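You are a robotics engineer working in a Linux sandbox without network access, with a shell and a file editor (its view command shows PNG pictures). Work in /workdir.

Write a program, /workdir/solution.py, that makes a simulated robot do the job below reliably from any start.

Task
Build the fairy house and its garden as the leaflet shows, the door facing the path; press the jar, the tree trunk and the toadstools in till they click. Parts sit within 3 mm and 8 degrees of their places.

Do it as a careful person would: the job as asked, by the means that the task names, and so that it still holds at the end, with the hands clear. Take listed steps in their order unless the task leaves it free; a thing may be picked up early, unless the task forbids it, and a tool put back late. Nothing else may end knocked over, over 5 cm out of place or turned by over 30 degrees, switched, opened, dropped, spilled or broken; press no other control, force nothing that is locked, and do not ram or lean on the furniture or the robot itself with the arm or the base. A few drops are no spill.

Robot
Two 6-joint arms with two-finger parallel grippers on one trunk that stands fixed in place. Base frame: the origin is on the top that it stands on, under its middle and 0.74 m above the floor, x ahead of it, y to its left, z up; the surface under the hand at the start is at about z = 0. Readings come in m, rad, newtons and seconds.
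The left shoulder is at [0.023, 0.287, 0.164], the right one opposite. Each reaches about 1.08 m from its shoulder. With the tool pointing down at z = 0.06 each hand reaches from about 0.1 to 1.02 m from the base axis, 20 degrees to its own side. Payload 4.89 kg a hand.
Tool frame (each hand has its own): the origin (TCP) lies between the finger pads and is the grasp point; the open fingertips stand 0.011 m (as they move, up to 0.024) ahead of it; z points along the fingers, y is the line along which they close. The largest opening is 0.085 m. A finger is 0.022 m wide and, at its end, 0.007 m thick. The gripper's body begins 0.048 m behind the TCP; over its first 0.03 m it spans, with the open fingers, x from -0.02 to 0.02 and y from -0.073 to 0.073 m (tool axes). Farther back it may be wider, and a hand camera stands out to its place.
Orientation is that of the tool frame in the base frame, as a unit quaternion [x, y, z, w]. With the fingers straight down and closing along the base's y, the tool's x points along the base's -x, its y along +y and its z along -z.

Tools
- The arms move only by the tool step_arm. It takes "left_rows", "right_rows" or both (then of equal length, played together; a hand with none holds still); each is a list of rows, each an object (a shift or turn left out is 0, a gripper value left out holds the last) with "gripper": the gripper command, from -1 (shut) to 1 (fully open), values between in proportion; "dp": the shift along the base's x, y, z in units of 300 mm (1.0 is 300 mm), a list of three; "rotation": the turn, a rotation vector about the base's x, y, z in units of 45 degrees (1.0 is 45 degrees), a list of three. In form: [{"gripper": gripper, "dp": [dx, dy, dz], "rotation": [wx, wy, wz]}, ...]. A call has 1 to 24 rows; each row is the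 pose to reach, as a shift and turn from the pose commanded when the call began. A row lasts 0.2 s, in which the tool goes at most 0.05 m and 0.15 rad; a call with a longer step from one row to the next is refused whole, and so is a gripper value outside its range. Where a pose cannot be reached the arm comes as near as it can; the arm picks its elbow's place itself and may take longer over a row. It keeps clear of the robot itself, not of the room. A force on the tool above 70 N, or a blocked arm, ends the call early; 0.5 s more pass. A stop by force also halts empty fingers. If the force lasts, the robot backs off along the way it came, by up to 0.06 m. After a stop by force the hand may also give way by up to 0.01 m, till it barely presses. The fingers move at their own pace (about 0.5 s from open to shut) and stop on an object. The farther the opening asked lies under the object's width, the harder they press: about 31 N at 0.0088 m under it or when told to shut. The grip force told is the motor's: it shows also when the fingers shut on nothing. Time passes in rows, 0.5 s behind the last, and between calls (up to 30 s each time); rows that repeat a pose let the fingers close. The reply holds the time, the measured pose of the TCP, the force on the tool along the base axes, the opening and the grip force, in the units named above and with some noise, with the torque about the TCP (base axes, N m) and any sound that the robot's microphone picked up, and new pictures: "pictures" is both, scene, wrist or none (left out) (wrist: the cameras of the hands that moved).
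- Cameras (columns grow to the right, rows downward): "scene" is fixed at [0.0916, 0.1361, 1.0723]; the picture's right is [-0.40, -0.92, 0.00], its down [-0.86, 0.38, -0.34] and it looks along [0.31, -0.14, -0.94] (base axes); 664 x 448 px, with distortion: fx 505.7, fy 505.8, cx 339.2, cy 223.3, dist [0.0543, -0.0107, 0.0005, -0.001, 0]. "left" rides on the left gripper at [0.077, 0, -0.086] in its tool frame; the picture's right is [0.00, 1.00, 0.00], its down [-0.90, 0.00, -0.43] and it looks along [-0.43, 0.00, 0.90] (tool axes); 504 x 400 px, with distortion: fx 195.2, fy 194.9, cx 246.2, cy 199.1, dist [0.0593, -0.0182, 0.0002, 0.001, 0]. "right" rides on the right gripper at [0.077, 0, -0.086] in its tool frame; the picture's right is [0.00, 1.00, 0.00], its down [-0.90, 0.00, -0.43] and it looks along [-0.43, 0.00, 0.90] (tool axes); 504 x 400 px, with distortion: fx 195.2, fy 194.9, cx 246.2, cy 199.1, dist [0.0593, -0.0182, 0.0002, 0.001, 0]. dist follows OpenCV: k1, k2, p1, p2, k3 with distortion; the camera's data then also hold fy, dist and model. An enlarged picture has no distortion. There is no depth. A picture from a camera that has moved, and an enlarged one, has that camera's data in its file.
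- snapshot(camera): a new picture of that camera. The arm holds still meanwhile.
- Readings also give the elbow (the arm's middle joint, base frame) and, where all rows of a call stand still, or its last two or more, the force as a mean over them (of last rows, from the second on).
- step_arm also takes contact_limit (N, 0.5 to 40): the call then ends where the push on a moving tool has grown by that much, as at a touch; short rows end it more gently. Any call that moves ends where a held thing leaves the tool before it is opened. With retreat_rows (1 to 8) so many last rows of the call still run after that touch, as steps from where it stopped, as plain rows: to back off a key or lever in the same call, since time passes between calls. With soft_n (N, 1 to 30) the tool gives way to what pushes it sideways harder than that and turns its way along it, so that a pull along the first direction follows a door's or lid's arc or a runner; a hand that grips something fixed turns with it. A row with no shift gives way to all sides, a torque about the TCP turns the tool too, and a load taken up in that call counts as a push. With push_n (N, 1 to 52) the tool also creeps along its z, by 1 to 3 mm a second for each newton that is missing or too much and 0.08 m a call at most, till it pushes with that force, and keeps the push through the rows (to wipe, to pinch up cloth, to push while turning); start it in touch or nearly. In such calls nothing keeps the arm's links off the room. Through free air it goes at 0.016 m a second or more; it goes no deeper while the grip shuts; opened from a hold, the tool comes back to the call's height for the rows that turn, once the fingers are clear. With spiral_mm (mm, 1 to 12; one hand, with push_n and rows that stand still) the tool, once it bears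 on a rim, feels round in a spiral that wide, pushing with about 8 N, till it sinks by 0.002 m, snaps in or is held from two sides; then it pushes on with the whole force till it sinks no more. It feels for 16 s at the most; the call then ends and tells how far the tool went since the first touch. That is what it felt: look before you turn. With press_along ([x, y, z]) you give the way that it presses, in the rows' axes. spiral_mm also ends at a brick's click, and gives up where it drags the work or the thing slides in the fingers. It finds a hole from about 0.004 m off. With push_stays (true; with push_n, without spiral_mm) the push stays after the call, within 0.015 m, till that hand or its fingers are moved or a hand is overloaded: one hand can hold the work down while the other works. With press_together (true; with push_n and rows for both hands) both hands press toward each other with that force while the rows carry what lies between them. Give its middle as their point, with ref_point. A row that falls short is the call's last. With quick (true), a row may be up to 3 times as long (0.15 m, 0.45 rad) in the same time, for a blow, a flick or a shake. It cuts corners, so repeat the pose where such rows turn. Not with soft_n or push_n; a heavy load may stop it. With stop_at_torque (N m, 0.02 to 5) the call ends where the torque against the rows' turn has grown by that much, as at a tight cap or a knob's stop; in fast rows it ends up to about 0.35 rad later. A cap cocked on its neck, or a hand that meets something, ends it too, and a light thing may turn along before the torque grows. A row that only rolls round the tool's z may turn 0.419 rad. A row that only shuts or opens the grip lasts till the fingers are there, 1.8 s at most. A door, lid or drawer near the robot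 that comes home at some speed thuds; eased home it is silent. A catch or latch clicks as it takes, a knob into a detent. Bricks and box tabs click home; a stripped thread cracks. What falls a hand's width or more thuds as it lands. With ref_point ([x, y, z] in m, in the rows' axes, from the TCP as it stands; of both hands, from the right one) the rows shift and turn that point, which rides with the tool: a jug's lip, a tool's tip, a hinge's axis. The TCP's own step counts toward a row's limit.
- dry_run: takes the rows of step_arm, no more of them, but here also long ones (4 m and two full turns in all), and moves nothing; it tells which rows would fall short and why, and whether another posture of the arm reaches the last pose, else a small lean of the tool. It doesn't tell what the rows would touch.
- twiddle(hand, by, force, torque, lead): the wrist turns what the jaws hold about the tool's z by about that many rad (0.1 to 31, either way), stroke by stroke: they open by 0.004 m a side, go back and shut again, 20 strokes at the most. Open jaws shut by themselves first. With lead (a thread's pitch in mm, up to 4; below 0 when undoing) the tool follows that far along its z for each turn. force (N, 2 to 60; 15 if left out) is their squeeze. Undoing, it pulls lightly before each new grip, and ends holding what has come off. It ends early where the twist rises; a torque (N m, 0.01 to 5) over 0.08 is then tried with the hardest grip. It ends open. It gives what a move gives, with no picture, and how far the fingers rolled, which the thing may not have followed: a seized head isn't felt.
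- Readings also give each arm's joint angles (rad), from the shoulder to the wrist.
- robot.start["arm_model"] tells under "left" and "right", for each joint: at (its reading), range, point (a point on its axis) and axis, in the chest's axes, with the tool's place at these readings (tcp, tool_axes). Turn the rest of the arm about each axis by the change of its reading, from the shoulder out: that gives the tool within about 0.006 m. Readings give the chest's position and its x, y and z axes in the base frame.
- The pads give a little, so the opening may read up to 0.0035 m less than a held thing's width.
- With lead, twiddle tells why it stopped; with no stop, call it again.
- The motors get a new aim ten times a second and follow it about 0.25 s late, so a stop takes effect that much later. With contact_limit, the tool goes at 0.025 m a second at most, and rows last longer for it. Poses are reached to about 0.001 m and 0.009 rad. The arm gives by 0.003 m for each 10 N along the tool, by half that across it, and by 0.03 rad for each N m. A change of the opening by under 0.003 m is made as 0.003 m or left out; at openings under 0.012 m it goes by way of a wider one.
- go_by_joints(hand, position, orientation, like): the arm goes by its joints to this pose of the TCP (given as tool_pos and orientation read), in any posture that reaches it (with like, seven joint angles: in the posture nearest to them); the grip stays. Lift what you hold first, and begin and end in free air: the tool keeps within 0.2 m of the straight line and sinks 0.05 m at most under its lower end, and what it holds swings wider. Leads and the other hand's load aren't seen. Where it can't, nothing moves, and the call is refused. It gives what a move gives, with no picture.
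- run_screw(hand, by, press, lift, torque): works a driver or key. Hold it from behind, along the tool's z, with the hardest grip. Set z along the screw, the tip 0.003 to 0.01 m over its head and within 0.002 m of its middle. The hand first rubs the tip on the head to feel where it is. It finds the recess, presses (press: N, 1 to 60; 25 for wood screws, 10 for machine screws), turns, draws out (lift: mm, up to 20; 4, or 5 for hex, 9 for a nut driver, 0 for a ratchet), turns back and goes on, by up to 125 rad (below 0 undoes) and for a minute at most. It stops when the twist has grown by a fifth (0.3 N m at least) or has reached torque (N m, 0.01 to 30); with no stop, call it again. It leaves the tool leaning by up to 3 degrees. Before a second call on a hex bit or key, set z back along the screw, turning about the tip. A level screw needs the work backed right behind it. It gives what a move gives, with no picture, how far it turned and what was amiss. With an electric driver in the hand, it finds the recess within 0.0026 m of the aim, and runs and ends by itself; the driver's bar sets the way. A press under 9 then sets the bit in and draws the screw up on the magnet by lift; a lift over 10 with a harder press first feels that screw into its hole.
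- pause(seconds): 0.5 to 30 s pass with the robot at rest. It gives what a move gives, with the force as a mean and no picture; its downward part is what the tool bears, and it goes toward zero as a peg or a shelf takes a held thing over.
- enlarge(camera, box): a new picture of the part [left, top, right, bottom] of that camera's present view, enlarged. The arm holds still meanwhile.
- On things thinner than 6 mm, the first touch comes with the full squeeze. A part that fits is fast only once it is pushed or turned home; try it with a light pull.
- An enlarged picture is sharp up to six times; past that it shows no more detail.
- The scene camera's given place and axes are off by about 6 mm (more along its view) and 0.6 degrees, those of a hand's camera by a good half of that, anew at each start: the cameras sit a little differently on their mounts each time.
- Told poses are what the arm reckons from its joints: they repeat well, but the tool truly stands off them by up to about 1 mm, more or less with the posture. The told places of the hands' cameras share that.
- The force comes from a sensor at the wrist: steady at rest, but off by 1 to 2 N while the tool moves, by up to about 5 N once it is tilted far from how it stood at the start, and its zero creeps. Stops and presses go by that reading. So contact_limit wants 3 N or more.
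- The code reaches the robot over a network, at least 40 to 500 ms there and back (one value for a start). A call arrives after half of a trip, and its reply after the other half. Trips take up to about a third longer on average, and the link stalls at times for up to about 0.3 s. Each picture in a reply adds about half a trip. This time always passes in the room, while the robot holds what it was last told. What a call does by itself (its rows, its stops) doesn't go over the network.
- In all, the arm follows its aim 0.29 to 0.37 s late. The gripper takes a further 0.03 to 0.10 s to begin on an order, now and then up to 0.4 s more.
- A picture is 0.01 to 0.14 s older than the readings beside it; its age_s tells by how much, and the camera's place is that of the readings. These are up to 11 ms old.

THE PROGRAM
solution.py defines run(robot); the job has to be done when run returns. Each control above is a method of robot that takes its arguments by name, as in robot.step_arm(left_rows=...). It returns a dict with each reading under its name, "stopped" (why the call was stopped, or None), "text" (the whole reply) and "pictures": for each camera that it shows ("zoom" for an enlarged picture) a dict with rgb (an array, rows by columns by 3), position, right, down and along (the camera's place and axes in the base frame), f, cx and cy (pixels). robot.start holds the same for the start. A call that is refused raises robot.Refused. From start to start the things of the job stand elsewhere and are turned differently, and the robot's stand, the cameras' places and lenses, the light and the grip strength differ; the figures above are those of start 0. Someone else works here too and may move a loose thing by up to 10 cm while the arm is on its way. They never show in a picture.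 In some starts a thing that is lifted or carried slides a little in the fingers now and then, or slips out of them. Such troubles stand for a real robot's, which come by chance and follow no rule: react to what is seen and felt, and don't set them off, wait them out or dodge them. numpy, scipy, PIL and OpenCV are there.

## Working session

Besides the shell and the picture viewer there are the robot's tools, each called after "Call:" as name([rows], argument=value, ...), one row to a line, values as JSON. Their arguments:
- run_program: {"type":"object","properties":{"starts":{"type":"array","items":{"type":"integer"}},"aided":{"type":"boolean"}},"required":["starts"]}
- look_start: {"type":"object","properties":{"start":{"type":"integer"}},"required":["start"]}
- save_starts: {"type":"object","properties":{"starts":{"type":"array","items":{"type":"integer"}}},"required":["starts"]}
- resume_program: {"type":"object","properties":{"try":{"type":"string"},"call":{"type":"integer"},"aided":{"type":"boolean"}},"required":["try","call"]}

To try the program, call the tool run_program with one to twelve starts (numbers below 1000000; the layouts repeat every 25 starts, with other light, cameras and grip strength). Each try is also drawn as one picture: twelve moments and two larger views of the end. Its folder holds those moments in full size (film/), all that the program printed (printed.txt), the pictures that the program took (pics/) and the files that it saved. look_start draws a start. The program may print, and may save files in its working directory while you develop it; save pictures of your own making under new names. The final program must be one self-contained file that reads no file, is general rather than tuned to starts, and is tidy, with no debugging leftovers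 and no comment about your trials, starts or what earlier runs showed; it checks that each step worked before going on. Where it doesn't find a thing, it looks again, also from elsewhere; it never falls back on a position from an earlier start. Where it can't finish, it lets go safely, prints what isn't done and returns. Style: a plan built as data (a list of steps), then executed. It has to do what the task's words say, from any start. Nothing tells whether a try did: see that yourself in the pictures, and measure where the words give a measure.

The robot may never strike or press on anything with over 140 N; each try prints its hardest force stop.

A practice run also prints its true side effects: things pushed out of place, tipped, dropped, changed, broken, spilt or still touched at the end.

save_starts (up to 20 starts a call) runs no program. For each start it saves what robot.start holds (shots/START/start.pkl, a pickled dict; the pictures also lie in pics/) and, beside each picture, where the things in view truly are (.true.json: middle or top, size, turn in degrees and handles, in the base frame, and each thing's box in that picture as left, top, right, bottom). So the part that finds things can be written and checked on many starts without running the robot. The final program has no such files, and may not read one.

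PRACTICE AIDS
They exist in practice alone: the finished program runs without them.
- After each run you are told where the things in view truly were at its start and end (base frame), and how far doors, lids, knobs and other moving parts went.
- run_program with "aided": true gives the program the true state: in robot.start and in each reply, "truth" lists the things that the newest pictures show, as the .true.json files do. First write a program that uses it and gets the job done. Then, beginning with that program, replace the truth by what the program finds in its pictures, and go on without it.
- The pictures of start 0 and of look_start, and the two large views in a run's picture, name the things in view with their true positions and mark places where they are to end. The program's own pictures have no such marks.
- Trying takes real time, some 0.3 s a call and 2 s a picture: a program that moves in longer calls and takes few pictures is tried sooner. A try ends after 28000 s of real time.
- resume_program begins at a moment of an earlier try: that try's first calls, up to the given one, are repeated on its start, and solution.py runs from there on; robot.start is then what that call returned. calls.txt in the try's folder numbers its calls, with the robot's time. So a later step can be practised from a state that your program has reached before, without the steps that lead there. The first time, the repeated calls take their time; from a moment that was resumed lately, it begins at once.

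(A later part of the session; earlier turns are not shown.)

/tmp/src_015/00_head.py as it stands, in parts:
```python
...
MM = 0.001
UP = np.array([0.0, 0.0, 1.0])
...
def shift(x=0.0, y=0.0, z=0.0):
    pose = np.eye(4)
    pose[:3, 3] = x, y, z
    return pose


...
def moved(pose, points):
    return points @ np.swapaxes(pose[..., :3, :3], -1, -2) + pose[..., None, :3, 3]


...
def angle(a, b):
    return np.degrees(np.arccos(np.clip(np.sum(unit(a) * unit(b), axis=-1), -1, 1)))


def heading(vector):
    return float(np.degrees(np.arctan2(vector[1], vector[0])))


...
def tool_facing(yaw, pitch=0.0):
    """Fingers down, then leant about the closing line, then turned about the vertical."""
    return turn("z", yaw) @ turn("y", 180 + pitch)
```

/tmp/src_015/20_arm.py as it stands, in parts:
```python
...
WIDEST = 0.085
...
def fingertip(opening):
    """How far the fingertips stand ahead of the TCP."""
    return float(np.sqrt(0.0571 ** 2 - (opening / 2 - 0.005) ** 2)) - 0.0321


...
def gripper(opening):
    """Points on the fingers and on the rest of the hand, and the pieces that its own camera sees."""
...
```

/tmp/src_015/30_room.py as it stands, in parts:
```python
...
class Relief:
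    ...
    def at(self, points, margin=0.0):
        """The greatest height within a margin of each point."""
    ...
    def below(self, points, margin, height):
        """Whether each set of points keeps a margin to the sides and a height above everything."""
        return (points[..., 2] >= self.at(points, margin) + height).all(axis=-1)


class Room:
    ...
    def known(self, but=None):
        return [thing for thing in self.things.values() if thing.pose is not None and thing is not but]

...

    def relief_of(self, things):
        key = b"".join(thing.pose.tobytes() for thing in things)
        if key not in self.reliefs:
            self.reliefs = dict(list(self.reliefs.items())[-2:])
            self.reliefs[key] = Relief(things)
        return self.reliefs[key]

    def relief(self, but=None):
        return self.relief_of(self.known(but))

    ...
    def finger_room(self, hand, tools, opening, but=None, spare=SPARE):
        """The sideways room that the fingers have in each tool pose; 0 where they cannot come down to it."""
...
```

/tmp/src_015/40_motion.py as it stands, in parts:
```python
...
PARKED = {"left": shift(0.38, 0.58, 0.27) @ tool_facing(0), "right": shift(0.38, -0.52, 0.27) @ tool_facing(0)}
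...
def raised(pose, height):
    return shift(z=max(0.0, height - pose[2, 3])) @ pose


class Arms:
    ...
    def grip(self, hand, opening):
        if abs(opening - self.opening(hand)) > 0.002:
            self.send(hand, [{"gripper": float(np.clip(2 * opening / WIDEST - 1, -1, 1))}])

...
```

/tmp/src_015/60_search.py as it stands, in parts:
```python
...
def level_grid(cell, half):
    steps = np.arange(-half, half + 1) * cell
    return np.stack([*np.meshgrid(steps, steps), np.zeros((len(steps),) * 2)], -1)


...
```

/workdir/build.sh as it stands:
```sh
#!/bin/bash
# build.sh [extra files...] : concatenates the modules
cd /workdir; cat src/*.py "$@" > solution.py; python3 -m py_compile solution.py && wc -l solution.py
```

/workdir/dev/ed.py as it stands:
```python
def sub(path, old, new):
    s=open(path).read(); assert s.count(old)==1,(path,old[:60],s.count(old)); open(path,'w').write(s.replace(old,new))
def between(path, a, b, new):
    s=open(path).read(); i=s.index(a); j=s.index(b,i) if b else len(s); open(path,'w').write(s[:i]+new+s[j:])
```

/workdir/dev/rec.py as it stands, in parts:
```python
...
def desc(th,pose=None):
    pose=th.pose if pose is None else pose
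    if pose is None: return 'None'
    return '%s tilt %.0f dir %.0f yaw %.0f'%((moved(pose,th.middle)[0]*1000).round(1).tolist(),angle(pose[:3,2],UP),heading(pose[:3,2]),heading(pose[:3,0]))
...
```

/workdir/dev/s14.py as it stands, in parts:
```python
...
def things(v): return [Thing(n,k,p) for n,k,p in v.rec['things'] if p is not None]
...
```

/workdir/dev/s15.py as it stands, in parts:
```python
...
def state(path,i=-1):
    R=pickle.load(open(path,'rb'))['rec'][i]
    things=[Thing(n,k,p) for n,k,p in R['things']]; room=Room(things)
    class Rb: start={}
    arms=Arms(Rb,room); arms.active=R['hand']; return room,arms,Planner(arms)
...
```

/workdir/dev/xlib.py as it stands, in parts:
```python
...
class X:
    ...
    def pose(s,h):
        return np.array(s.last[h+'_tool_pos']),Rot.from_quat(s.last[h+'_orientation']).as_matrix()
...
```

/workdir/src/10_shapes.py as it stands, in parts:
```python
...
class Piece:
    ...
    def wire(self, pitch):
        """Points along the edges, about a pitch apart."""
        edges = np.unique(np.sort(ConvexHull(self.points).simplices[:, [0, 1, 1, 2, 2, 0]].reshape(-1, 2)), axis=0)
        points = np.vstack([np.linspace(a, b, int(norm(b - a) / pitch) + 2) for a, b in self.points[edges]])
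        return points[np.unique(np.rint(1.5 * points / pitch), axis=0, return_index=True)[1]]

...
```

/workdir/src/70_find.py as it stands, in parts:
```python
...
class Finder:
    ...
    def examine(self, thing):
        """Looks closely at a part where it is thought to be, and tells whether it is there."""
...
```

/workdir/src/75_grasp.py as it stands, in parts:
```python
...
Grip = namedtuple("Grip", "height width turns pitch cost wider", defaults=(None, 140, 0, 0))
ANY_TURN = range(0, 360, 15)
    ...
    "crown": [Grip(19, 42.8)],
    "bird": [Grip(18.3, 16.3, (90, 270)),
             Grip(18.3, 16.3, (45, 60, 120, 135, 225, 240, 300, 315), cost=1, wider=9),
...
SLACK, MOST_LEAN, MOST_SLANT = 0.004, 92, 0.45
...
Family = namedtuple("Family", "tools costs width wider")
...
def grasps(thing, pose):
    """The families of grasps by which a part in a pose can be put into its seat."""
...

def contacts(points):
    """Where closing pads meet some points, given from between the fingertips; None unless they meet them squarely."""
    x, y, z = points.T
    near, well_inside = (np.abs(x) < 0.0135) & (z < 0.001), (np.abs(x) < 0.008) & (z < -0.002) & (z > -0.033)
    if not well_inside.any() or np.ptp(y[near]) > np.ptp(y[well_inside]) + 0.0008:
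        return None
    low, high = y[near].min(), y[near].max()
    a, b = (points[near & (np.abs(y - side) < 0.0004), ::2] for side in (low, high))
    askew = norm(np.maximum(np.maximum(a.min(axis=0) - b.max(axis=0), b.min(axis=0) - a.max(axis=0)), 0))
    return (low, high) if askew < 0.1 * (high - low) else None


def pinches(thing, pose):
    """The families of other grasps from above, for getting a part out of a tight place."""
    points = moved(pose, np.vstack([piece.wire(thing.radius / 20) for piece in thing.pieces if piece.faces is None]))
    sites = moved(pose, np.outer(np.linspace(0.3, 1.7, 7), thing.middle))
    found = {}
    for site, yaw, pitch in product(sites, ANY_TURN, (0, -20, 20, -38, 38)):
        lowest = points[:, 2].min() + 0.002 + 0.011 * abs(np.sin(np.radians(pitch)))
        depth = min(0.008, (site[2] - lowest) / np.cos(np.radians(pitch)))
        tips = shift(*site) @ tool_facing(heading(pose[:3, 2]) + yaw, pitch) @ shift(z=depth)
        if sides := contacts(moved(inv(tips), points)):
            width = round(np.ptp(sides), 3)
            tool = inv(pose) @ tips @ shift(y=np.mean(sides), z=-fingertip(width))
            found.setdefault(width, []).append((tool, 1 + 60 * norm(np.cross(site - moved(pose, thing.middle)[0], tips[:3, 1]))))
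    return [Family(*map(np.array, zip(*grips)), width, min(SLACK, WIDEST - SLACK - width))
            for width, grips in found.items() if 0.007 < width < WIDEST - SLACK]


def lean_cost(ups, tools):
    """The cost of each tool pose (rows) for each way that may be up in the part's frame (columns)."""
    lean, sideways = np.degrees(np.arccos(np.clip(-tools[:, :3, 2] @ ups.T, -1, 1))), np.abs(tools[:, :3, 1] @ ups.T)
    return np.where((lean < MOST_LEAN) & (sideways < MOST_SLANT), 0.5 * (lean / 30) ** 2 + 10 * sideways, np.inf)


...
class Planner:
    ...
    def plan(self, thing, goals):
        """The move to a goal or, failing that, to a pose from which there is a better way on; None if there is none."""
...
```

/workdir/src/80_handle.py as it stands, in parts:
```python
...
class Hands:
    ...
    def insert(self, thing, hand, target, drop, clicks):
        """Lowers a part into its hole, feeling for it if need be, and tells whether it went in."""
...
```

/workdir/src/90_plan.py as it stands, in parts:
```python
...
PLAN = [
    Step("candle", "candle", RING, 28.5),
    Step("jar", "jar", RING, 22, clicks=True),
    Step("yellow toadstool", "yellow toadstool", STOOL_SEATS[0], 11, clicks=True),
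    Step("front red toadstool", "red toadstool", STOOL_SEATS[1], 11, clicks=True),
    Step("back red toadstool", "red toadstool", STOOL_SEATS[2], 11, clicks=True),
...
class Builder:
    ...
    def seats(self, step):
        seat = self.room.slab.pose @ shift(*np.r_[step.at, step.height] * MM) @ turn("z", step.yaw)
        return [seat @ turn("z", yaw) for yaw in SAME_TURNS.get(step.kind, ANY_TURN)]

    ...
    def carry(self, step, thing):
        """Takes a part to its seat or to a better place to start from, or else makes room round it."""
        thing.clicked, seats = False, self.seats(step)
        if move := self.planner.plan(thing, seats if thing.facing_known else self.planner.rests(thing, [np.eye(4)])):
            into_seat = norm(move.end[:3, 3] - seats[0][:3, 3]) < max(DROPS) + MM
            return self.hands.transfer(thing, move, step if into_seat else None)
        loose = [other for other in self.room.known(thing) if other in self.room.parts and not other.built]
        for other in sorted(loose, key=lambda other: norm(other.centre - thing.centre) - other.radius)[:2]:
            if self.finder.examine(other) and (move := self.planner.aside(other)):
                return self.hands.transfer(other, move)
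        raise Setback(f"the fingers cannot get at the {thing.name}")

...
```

```bash
cd /workdir/dev; export OPENBLAS_NUM_THREADS=1; (timeout 560 python3 fake.py 0 2 > fk0.txt 2>&1 &) ; timeout 560 python3 fake.py 8 13 > fk1.txt 2>&1; sleep 5; cat fk0.txt fk1.txt | cut -c1-200; for n in 0 2 8 13; do echo == $n; grep -E "PLAN|ADJUST|!|Error" fk/$n/log.txt | grep -v "+0 .*SEAT" | cut -c1-160; done
```

```text
== start 0 19
The fairy house and its garden are built.
132 pictures, t 708.3999999999992 cpu 140
calls 326
== start 2 19
Stopped: the bird could not be put in its place. Not done: bird, roof, chimney pot, left side fence, left front fence, right front fence, right side fence, arch
132 pictures, t 738.8000000000012 cpu 322
calls 378
== start 8 19
Stopped: the yellow toadstool could not be put in its place. Not done: yellow toadstool, front red toadstool, back red toadstool, tree trunk, tree crown, bird, roof, chimney pot, left side fence, left
97 pictures, t 709.5999999999998 cpu 158
calls 289
== start 13 19
Stopped: the back red toadstool could not be put in its place. Not done: back red toadstool, tree trunk, tree crown, bird, roof, chimney pot, left side fence, left front fence, right front fence, righ
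111 pictures, t 768.7000000000014 cpu 325
calls 320
== 0
 119.7 PLAN jar #73 left cost 3.7 w 58+0 open 72/72 lean 23/68 to [180.0, 88.1, 39.0] tilt 0 dir 0 yaw -30 
 262.9 PLAN back red toadstool #169 right cost 3.1 w 42+4 open 52/56 lean 0/0 to [270.0, -76.9, 10.6] tilt 70 dir -13 yaw 76 
== 2
 234.5 PLAN back red toadstool #151 right cost 3.1 w 42+4 open 52/56 lean 0/0 to [405.0, -89.8, 31.8] tilt 73 dir -6 yaw 83 
 379.3 PLAN chimney pot #245 left cost 0.1 w 16+0 open 30/30 lean 7/7 to [225.0, 240.2, 33.0] tilt 0 dir 89 yaw 1 
 409.2 PLAN roof #266 left cost 0.0 w 21+0 open 35/35 lean 0/0 to [375.0, 300.2, 43.0] tilt 0 dir -156 yaw -1 
 441.9 PLAN roof #289 left cost 0.0 w 21+0 open 35/35 lean 0/0 to [375.0, 300.2, 43.0] tilt 0 dir -156 yaw -1 
 472.6 PLAN roof #312 left cost 0.0 w 21+0 open 35/35 lean 0/0 to [375.0, 300.2, 43.0] tilt 0 dir -156 yaw -1 
 503.3 PLAN roof #335 left cost 0.0 w 21+0 open 35/35 lean 0/0 to [375.0, 300.2, 43.0] tilt 0 dir -158 yaw -1 
 534.0 PLAN roof #358 left cost 0.0 w 21+0 open 35/35 lean 0/0 to [375.0, 300.2, 43.0] tilt 0 dir -161 yaw -1 
 564.7 PLAN roof #381 left cost 0.0 w 21+0 open 35/35 lean 0/0 to [375.0, 300.2, 43.0] tilt 0 dir -159 yaw -1 
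 595.4 PLAN roof #404 left cost 0.0 w 21+0 open 35/35 lean 0/0 to [375.0, 300.2, 43.0] tilt 0 dir -159 yaw -1 
 626.1 PLAN roof #427 left cost 0.0 w 21+0 open 35/35 lean 0/0 to [375.0, 300.2, 43.0] tilt 0 dir -155 yaw -1 
 656.8 PLAN roof #450 left cost 0.0 w 21+0 open 35/35 lean 0/0 to [375.0, 300.2, 43.0] tilt 0 dir -155 yaw -1 
 687.5 PLAN roof #473 left cost 0.0 w 21+0 open 35/35 lean 0/0 to [375.0, 300.2, 43.0] tilt 0 dir -157 yaw -1 
 718.2 PLAN roof #496 left cost 0.0 w 21+0 open 35/35 lean 0/0 to [375.0, 300.2, 43.0] tilt 0 dir -160 yaw -1 
 735.0   ! build the bird could not be put in its place
== 8
 123.3 PLAN jar #77 left cost 2.6 w 58+0 open 72/72 lean 45/45 to [555.0, 391.1, 39.0] tilt 0 dir 0 yaw 150 
 205.2 PLAN left front fence #128 left cost 0.2 w 6+0 open 20/20 lean 0/0 to [360.0, -178.9, 40.0] tilt 0 dir 180 yaw 90 
 249.3 PLAN left front fence #151 left cost 0.2 w 6+0 open 20/20 lean 0/0 to [360.0, -178.9, 40.0] tilt 0 dir 179 yaw 90 
 292.1 PLAN left front fence #173 left cost 0.2 w 6+0 open 20/20 lean 0/0 to [360.0, -178.9, 40.0] tilt 0 dir 179 yaw 90 
 334.9 PLAN left front fence #195 left cost 0.2 w 6+0 open 20/20 lean 0/0 to [360.0, -178.9, 40.0] tilt 0 dir 179 yaw 90 
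 377.7 PLAN left front fence #217 left cost 0.2 w 6+0 open 20/20 lean 0/0 to [360.0, -178.9, 40.0] tilt 0 dir -179 yaw 90 
 420.5 PLAN left front fence #239 left cost 0.2 w 6+0 open 20/20 lean 0/0 to [360.0, -178.9, 40.0] tilt 0 dir 179 yaw 90 
 463.3 PLAN left front fence #261 left cost 0.2 w 6+0 open 20/20 lean 0/0 to [360.0, -178.9, 40.0] tilt 0 dir 179 yaw 90 
 506.1 PLAN left front fence #283 left cost 0.2 w 6+0 open 20/20 lean 0/0 to [360.0, -178.9, 40.0] tilt 0 dir -178 yaw 90 
 548.9 PLAN left front fence #305 left cost 0.2 w 6+0 open 20/20 lean 0/0 to [360.0, -178.9, 40.0] tilt 0 dir -178 yaw 91 
 591.7 PLAN left front fence #327 left cost 0.2 w 6+0 open 20/20 lean 0/0 to [360.0, -178.9, 40.0] tilt 0 dir -178 yaw 91 
 634.5 PLAN left front fence #349 left cost 0.2 w 6+0 open 20/20 lean 0/0 to [360.0, -178.9, 40.0] tilt 0 dir -178 yaw 91 
 677.3 PLAN left front fence #371 left cost 0.2 w 6+0 open 20/20 lean 0/0 to [360.0, -178.9, 40.0] tilt 0 dir -179 yaw 91 
 703.4   ! build the yellow toadstool could not be put in its place
== 13
 123.0 PLAN jar #78 left cost 3.4 w 58+0 open 72/72 lean 27/68 to [240.0, 84.2, 39.0] tilt 0 dir 0 yaw -30 
 299.5 PLAN arch #185 left cost 0.2 w 9+0 open 23/23 lean 0/0 to [435.0, -155.8, 52.3] tilt 0 dir 158 yaw 90 
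 340.7 PLAN arch #207 left cost 0.2 w 9+0 open 23/23 lean 0/0 to [435.0, -155.8, 52.3] tilt 0 dir 138 yaw 90 
 380.6 PLAN arch #228 left cost 0.2 w 9+0 open 23/23 lean 0/0 to [435.0, -155.8, 52.3] tilt 0 dir 141 yaw 90 
 420.5 PLAN arch #249 left cost 0.2 w 9+0 open 23/23 lean 0/0 to [435.0, -155.8, 52.3] tilt 0 dir 155 yaw 90 
 460.4 PLAN arch #270 left cost 0.2 w 9+0 open 23/23 lean 0/0 to [435.0, -155.8, 52.3] tilt 0 dir 147 yaw 91 
 500.3 PLAN arch #291 left cost 0.2 w 9+0 open 23/23 lean 0/0 to [435.0, -155.8, 52.3] tilt 0 dir 150 yaw 91 
 540.2 PLAN arch #312 left cost 0.2 w 9+0 open 23/23 lean 0/0 to [435.0, -155.8, 52.3] tilt 0 dir 152 yaw 91 
 580.1 PLAN arch #333 left cost 0.2 w 9+0 open 23/23 lean 0/0 to [435.0, -155.8, 52.3] tilt 0 dir 150 yaw 91 
 620.0 PLAN arch #354 left cost 0.2 w 9+0 open 23/23 lean 0/0 to [435.0, -155.8, 52.3] tilt 0 dir 153 yaw 91 
 659.9 PLAN arch #375 left cost 0.2 w 9+0 open 23/23 lean 0/0 to [435.0, -155.8, 52.3] tilt 0 dir 146 yaw 91 
 699.8 PLAN arch #396 left cost 0.2 w 9+0 open 23/23 lean 0/0 to [435.0, -155.8, 52.3] tilt 0 dir 151 yaw 91 
 739.7 PLAN arch #417 left cost 0.2 w 9+0 open 23/23 lean 0/0 to [435.0, -155.8, 52.3] tilt 0 dir 161 yaw 92 
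 762.7   ! build the back red toadstool could not be put in its place
```

```bash
cd /workdir/dev; cat > s19.py <<'E'
from s15 import *
ims=[]
for n,name in ((2,'bird'),(8,'yellow toadstool'),(13,'back red toadstool')):
    room,arms,pl=state(f'fk/{n}/rec.pkl'); th=room.things[name]; print(n,desc(th),th.pose[2,:3].round(2))
    for tag,fams in (('exact',grasps(th,th.pose)),('pinch',pinches(th,th.pose))):
      out=[]
      for fam in fams:
        ok=np.isfinite(lean_cost(th.pose[None,2,:3],fam.tools))[:,0]; T=th.pose@fam.tools[ok]
        if not len(T): continue
        f=gripper(round(fam.width+SLACK+fam.wider,3)); rel=room.relief(None if fam.wider else th); rel2=room.relief(th)
        pf=rel.below(moved(T,f.fingers),.002,.0012); pb=rel.below(moved(T,f.body),.006,.005); pf2=rel2.below(moved(T,f.fingers),.002,.0012)
        out.append('w%.0f+%.0f n%d f%d(%d) b%d both%d %s'%(fam.width*1000,fam.wider*1000,len(T),pf.sum(),pf2.sum(),pb.sum(),(pf&pb).sum(),[int((room.finger_room(h,T,fam.width+SLACK+fam.wider,None if fam.wider else th)>0).sum()) for h in PARKED]))
      print('  ',tag,' | '.join(out))
    g=level_grid(0.0004,200)+th.centre; H=room.relief().at(g); ims.append(cv2.applyColorMap(np.clip(H*5000,0,255).astype('u1'),cv2.COLORMAP_VIRIDIS))
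cv2.imwrite('a.png',np.hstack(ims))
E
python3 s19.py
```

```text
2 [185.8, 450.0, 8.1] tilt 108 dir 13 yaw 108 [-0.23  0.92 -0.31]
   exact w16+0 n640 f0(0) b430 both0 [0, 0] | w16+9 n640 f0(0) b417 both0 [0, 0]
   pinch w16+4 n130 f10(10) b130 both10 [0, 0] | w18+4 n6 f0(0) b6 both0 [0, 0]
8 [401.4, -233.7, 9.5] tilt 70 dir -14 yaw 73 [-0.11  0.93  0.35]
   exact w26+0 n840 f0(0) b418 both0 [0, 0]
   pinch w13+4 n4 f0(0) b2 both0 [0, 0] | w42+4 n34 f0(0) b12 both0 [0, 0] | w26+4 n116 f0(0) b96 both0 [0, 0] | w32+4 n8 f0(0) b8 both0 [0, 0] | w25+4 n22 f0(0) b16 both0 [0, 0]
13 [436.7, -51.7, 10.0] tilt 70 dir 151 yaw -120 [-0.06  0.94  0.34]
   exact w26+0 n840 f0(0) b501 both0 [0, 0]
   pinch w13+4 n4 f0(0) b4 both0 [0, 0] | w42+4 n48 f0(0) b44 both0 [0, 0] | w26+4 n116 f0(0) b110 both0 [0, 0] | w32+4 n8 f2(4) b3 both0 [0, 0] | w25+4 n24 f0(0) b24 both0 [0, 0]
```

View /workdir/dev/a.png

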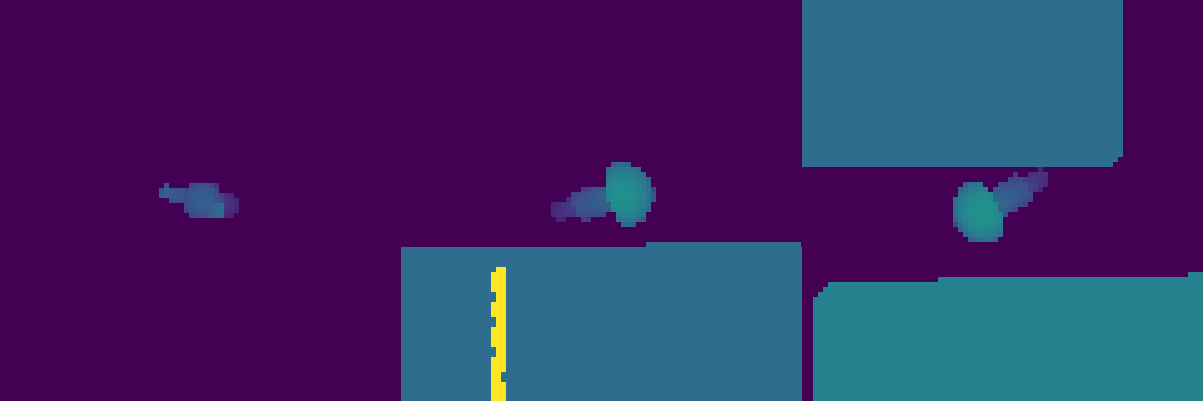

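```bash
cd /workdir; python3 - <<'E'
import sys; sys.path.insert(0,'dev')
from ed import *
p='src/75_grasp.py'
between(p,'def contacts(','def lean_cost','''def contacts(points):
    """Where closing pads meet points that are given from between the fingertips, and how unsafe that hold is."""
    x, y, z = points.T
    on_pads, well_inside = (np.abs(x) < 0.011) & (z < 0), (np.abs(x) < 0.008) & (z < -0.002) & (z > -0.033)
    if not well_inside.any():
        return 0, 0, np.inf
    low, high = y[on_pads].min(), y[on_pads].max()
    a, b = (points[on_pads & (np.abs(y - side) < 0.0004), ::2] for side in (low, high))
    askew = norm(np.maximum(np.maximum(a.min(axis=0) - b.max(axis=0), b.min(axis=0) - a.max(axis=0)), 0))
    on_edges = high - low - np.ptp(y[well_inside])
    return low, high, 30 * askew / max(high - low, MM) + 3 * on_edges / MM


def pinches(thing, pose):
    """The families of other grasps, with a level closing line, for getting a part out of a tight place."""
    points = moved(pose, np.vstack([piece.wire(thing.radius / 16) for piece in thing.pieces if piece.faces is None]))
    sites, centre = moved(pose, np.outer(np.linspace(0.4, 1.6, 5), thing.middle)), moved(pose, thing.middle)[0]
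    found, floor = {}, points[:, 2].min() + 0.0018
    for site, yaw, pitch, aside in product(sites, ANY_TURN, range(-68, 69, 17), (0, -0.003, 0.003, -0.006, 0.006)):
        tips = shift(*site) @ tool_facing(heading(pose[:3, 2]) + yaw, pitch) @ shift(aside, 0, 0.008)
        tips = raised(tips, floor + 0.011 * abs(tips[2, 0]))
        low, high, cost = contacts(moved(inv(tips), points))
        if cost < 20 and 0.007 < (width := round((high - low) / 0.002) * 0.002) < WIDEST - SLACK:
            cost += 1 + 60 * norm(np.cross(site - centre, tips[:3, 1])) + abs(aside) / 0.006
            tool = inv(pose) @ tips @ shift(0, (low + high) / 2, -fingertip(width))
            found.setdefault(width, []).append((tool, cost))
    return [Family(*map(np.array, zip(*grips)), width, min(SLACK, WIDEST - SLACK - width)) for width, grips in found.items()]


''')
sub(p,'Grip(18.3, 16.3, (90, 270)),','Grip(18.3, 16.3, (70, 80, 90, 100, 110, 250, 260, 270, 280, 290)),')
p='src/90_plan.py'
between(p,'        loose = [other','            if self.finder.examine(other)','''        for other in self.room.neighbours(thing):
''')
sub('src/30_room.py','    def relief_of(','''    def neighbours(self, thing):
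        """The loose parts that may be in the way of fingers that reach for a thing, the nearest first."""
        gaps = {part: norm(part.centre - thing.centre) - part.radius - thing.radius
                for part in self.known(thing) if part in self.parts and not part.built}
        return sorted((part for part in gaps if gaps[part] < 0.03), key=gaps.get)

    def relief_of(''')
E
./build.sh dev/rec.py; cd dev; cat > s20.py <<'E'
from s15 import *
import time
for n,name in ((2,'bird'),(8,'yellow toadstool'),(13,'back red toadstool')):
    room,arms,pl=state(f'fk/{n}/rec.pkl'); th=room.things[name]; t=time.time()
    B=Builder.__new__(Builder); B.room=room; st=[s for s in PLAN if s.name==name][0]
    m=pl.plan(th,B.seats(st))
    print(n,desc(th),'%.1fs'%(time.time()-t))
    if m: print('   ',m.hand,'cost %.1f'%m.cost,'w %.0f+%.0f'%(m.family.width*1000,m.family.wider*1000),'open %.0f/%.0f'%(m.pick_opening*1000,m.put_opening*1000),'lean %.0f/%.0f'%tuple(angle((p@m.grip)[:3,2],-UP) for p in(th.pose,m.end)),'to',desc(th,m.end),'closing vs axis %.0f'%angle(m.grip[:3,1],UP))
E
python3 s20.py
```

```text
1948 solution.py
2 [185.8, 450.0, 8.1] tilt 108 dir 13 yaw 108 0.6s
    left cost 13.5 w 16+0 open 30/22 lean 71/37 to [400.3, 86.2, 112.0] tilt 0 dir 177 yaw -90 closing vs axis 90
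8 [401.4, -233.7, 9.5] tilt 70 dir -14 yaw 73 2.6s
    right cost 5.6 w 34+4 open 44/48 lean 34/34 to [180.0, 31.1, 10.7] tilt 70 dir 46 yaw 133 closing vs axis 25
13 [436.7, -51.7, 10.0] tilt 70 dir 151 yaw -120 3.4s
    left cost 4.1 w 32+4 open 42/46 lean 17/17 to [240.0, 54.2, 10.7] tilt 70 dir 91 yaw 180 closing vs axis 36
```

```bash
cd /workdir; grep -v hunch runs/015_start13/log.txt | awk '$1>=307 && $1<=475' | grep -v "check_slab" | cut -c1-190
```

```text
 307.0 examine front red toadstool pic 54 0.72 [436.5, -51.5, 10.2] tilt 70 dir 149 yaw -118 True | err [-0.5, 0.5, 0.2] true tilt 73 yaw 12.0
 307.0 PLAN front red toadstool #178 right cost 1.4 w 46 PINCH open 56/60 lean 0/0 to [240.0, 54.2, 10.6] tilt 70 dir 149 yaw -118
 322.8 track front red toadstool pic 55 sup 0.85 moved [0.6, 0.1, 0.0] | err [0.2, 0.6, 0.2] true tilt 73 yaw 12.0
 327.3   lower short 0.3
 329.2   holding 31.9
 330.5    #187 {} [431.6, -46.5, 57.4] [-0.5, 0.2, -0.6] 0.0  in row 3 (right hand): the held thing left the tool; the commanded pose is now the measured  []
 366.5 examine front red toadstool pic 63 0.73 [444.8, -49.8, 11.5] tilt 72 dir 165 yaw -104 True | err [-0.2, 0.2, 1.5] true tilt 72 yaw 26.0
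 366.5 PLAN front red toadstool #207 right cost 2.4 w 46 PINCH open 56/60 lean 20/20 to [240.0, 54.6, 10.1] tilt 72 dir 165 yaw -104
 373.1 track front red toadstool pic 64 sup 0.95 moved [0.2, 0.3, -0.0] | err [0.1, 0.5, 1.5] true tilt 72 yaw 26.0
 377.8   lower short 0.4
 379.9   holding 15.6
 381.1    #214 {} [442.4, -40.4, 65.5] [-1.0, 0.5, -1.0] 0.0  in row 4 (right hand): the held thing left the tool; the commanded pose is now the measured  []
 418.8 examine front red toadstool pic 72 0.81 [460.2, -49.8, 10.4] tilt 71 dir 179 yaw -89 True | err [0.2, 0.2, 0.4] true tilt 72 yaw 40.0
 418.8 PLAN front red toadstool #234 right cost 2.5 w 46 PINCH open 54/60 lean 0/0 to [240.0, 54.6, 10.2] tilt 71 dir -121 yaw -29
 425.2 track front red toadstool pic 73 sup 0.87 moved [0.1, -0.1, 0.0] | err [0.3, 0.0, 0.4] true tilt 72 yaw 40.0
 429.9   lower short 0.1
 430.8    #240 {} [456.4, -50.1, 33.0] [-0.9, -0.1, 3.1] 0.0327  in row 1 (right hand): the force on the tool passed its limit at 70 N (the readings are from []
 430.8   holding 32.7
 436.2    #243 {} [237.8, 51.9, 75.6] [-0.2, 0.4, -0.4] 0.0  in row 9 (right hand): the held thing left the tool; the commanded pose is now the measured  []
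 436.2   ! bring stopped in row 9 (right hand): the held thing left the tool; the commanded pose is now the measured one
 466.3 examine front red toadstool pic 81 0.82 [250.8, 63.7, 10.2] tilt 71 dir -122 yaw -29 True | err [-1.2, -0.3, 0.2] true tilt 72 yaw 103.0
 466.3 PLAN front red toadstool #261 left cost 2.5 w 26 exact open 40/40 lean 19/53 to [470.2, 157.1, 32.2] tilt 0 dir 143 yaw -1
 471.0 track front red toadstool pic 82 sup 0.89 moved [0.5, -0.1, 0.0] | err [-0.7, -0.4, 0.2] true tilt 72 yaw 103.0
```

```bash
cd /workdir; python3 - <<'E'
import sys; sys.path.insert(0,'dev')
from ed import *
p='src/75_grasp.py'
between(p,'    x, y, z = points.T\n    on_pads','    low, high = y[on','''    x, y, z = points.T
    on_pads, well_inside = (np.abs(x) < 0.011) & (z < 0.002), (np.abs(x) < 0.008) & (z < -0.002) & (z > -0.033)
    if not well_inside.any() or np.ptp(y[on_pads]) > np.ptp(y[on_pads & (z < -0.002)]) + 0.0006:
        return 0, 0, np.inf
''')
E
./build.sh dev/rec.py; cd dev; python3 s20.py;  export OPENBLAS_NUM_THREADS=1; (timeout 500 python3 fake.py 2 > fk0.txt 2>&1 &) ; timeout 500 python3 fake.py 8 13 > fk1.txt 2>&1; cat fk0.txt fk1.txt | cut -c1-200; for n in 2 8 13; do echo == $n; grep -E "PLAN|ADJUST|!|Error" fk/$n/log.txt | grep -v "+0 .*SEAT" | cut -c1-160 | head -12; done
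```

```text
1948 solution.py
2 [185.8, 450.0, 8.1] tilt 108 dir 13 yaw 108 0.7s
    left cost 13.5 w 16+0 open 30/22 lean 71/37 to [400.3, 86.2, 112.0] tilt 0 dir 177 yaw -90 closing vs axis 90
8 [401.4, -233.7, 9.5] tilt 70 dir -14 yaw 73 3.3s
    left cost 6.9 w 42+4 open 52/56 lean 0/0 to [345.0, 61.1, 32.7] tilt 70 dir -14 yaw 73 closing vs axis 25
13 [436.7, -51.7, 10.0] tilt 70 dir 151 yaw -120 2.9s
    left cost 15.5 w 32+4 open 42/46 lean 17/17 to [240.0, 54.2, 10.7] tilt 70 dir 151 yaw -120 closing vs axis 144
== start 2 19
The fairy house and its garden are built.
131 pictures, t 685.5999999999995 cpu 145
calls 311
== start 8 19
The fairy house and its garden are built.
143 pictures, t 826.4999999999999 cpu 196
calls 386
== start 13 19
bird: the fingers closed to 20 mm on the bird, which is not as planned; trying again
bird: the fingers closed to 20 mm on the bird, which is not as planned; trying again
bird: the fingers closed to 19 mm on the bird, which is not as planned; trying again
bird: the fingers closed to 20 mm on the bird, which is not as planned; trying again
bird: the fingers closed to 20 mm on the bird, which is not as planned; trying again
bird: the fingers closed to 20 mm on the bird, which is not as planned; trying again
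bird: the fingers closed to 20 mm on the bird, which is not as planned; trying again
bird: the fingers closed to 20 mm on the bird, which is not as planned; trying again
bird: the fingers closed to 20 mm on the bird, which is not as planned; trying again
bird: the fingers closed to 20 mm on the bird, which is not as planned; trying again
bird: the fingers closed to 20 mm on the bird, which is not as planned; trying again
Stopped: the bird could not be put in its place. Not done: bird, roof, chimney pot, left side fence, left front fence, right front fence, right side fence, arch
177 pictures, t 907.1000000000004 cpu 364
calls 404
== 2
 234.5 PLAN back red toadstool #151 right cost 3.7 w 42+4 open 52/56 lean 0/0 to [405.0, -89.8, 31.8] tilt 73 dir -6 yaw 83 
== 8
 123.3 PLAN jar #77 left cost 2.6 w 58+0 open 72/72 lean 45/45 to [555.0, 391.1, 39.0] tilt 0 dir 0 yaw 150 
 200.0 PLAN yellow toadstool #124 right cost 6.6 w 42+4 open 52/56 lean 0/0 to [345.0, 61.1, 32.7] tilt 70 dir -14 yaw 73 
 270.7 PLAN front red toadstool #171 right cost 2.2 w 14+4 open 26/28 lean 0/0 to [345.0, 61.1, 43.3] tilt 168 dir 84 yaw -179 
 295.4 PLAN front red toadstool #188 right cost 4.7 w 26+0 open 40/40 lean 33/62 to [345.0, 61.1, 31.9] tilt 73 dir 150 yaw -122 
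 362.6 PLAN back red toadstool #230 right cost 8.9 w 42+4 open 52/56 lean 0/0 to [405.0, -43.9, 28.3] tilt 71 dir 70 yaw 161 
== 13
 123.0 PLAN jar #78 left cost 3.4 w 58+0 open 72/72 lean 27/68 to [240.0, 84.2, 39.0] tilt 0 dir 0 yaw -30 
 294.9 PLAN back red toadstool #181 right cost 15.6 w 32+4 open 42/46 lean 17/17 to [600.0, -110.8, 10.7] tilt 70 dir 151 yaw -120 
 448.9 PLAN bird #277 left cost 15.4 w 16+12 open 34/30 lean 11/82 to [390.9, 14.2, 106.0] tilt 0 dir 44 yaw 104 SEAT
 458.2   ! pick_up the fingers closed to 20 mm on the bird, which is not as planned
 458.2   ! transfer the fingers closed to 20 mm on the bird, which is not as planned
 490.8 PLAN bird #304 left cost 7.3 w 22+4 open 32/36 lean 17/17 to [285.0, 294.3, 26.4] tilt 87 dir 73 yaw 158 
 515.5 PLAN bird #321 left cost 13.7 w 16+12 open 34/30 lean 5/90 to [390.9, 14.2, 106.0] tilt 0 dir -51 yaw 119 SEAT
 531.1   ! pick_up the fingers closed to 20 mm on the bird, which is not as planned
 531.1   ! transfer the fingers closed to 20 mm on the bird, which is not as planned
 560.4 PLAN bird #348 left cost 13.7 w 16+12 open 34/30 lean 5/90 to [390.9, 14.2, 106.0] tilt 0 dir -68 yaw 119 SEAT
 569.3   ! pick_up the fingers closed to 19 mm on the bird, which is not as planned
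 569.3   ! transfer the fingers closed to 19 mm on the bird, which is not as planned
```

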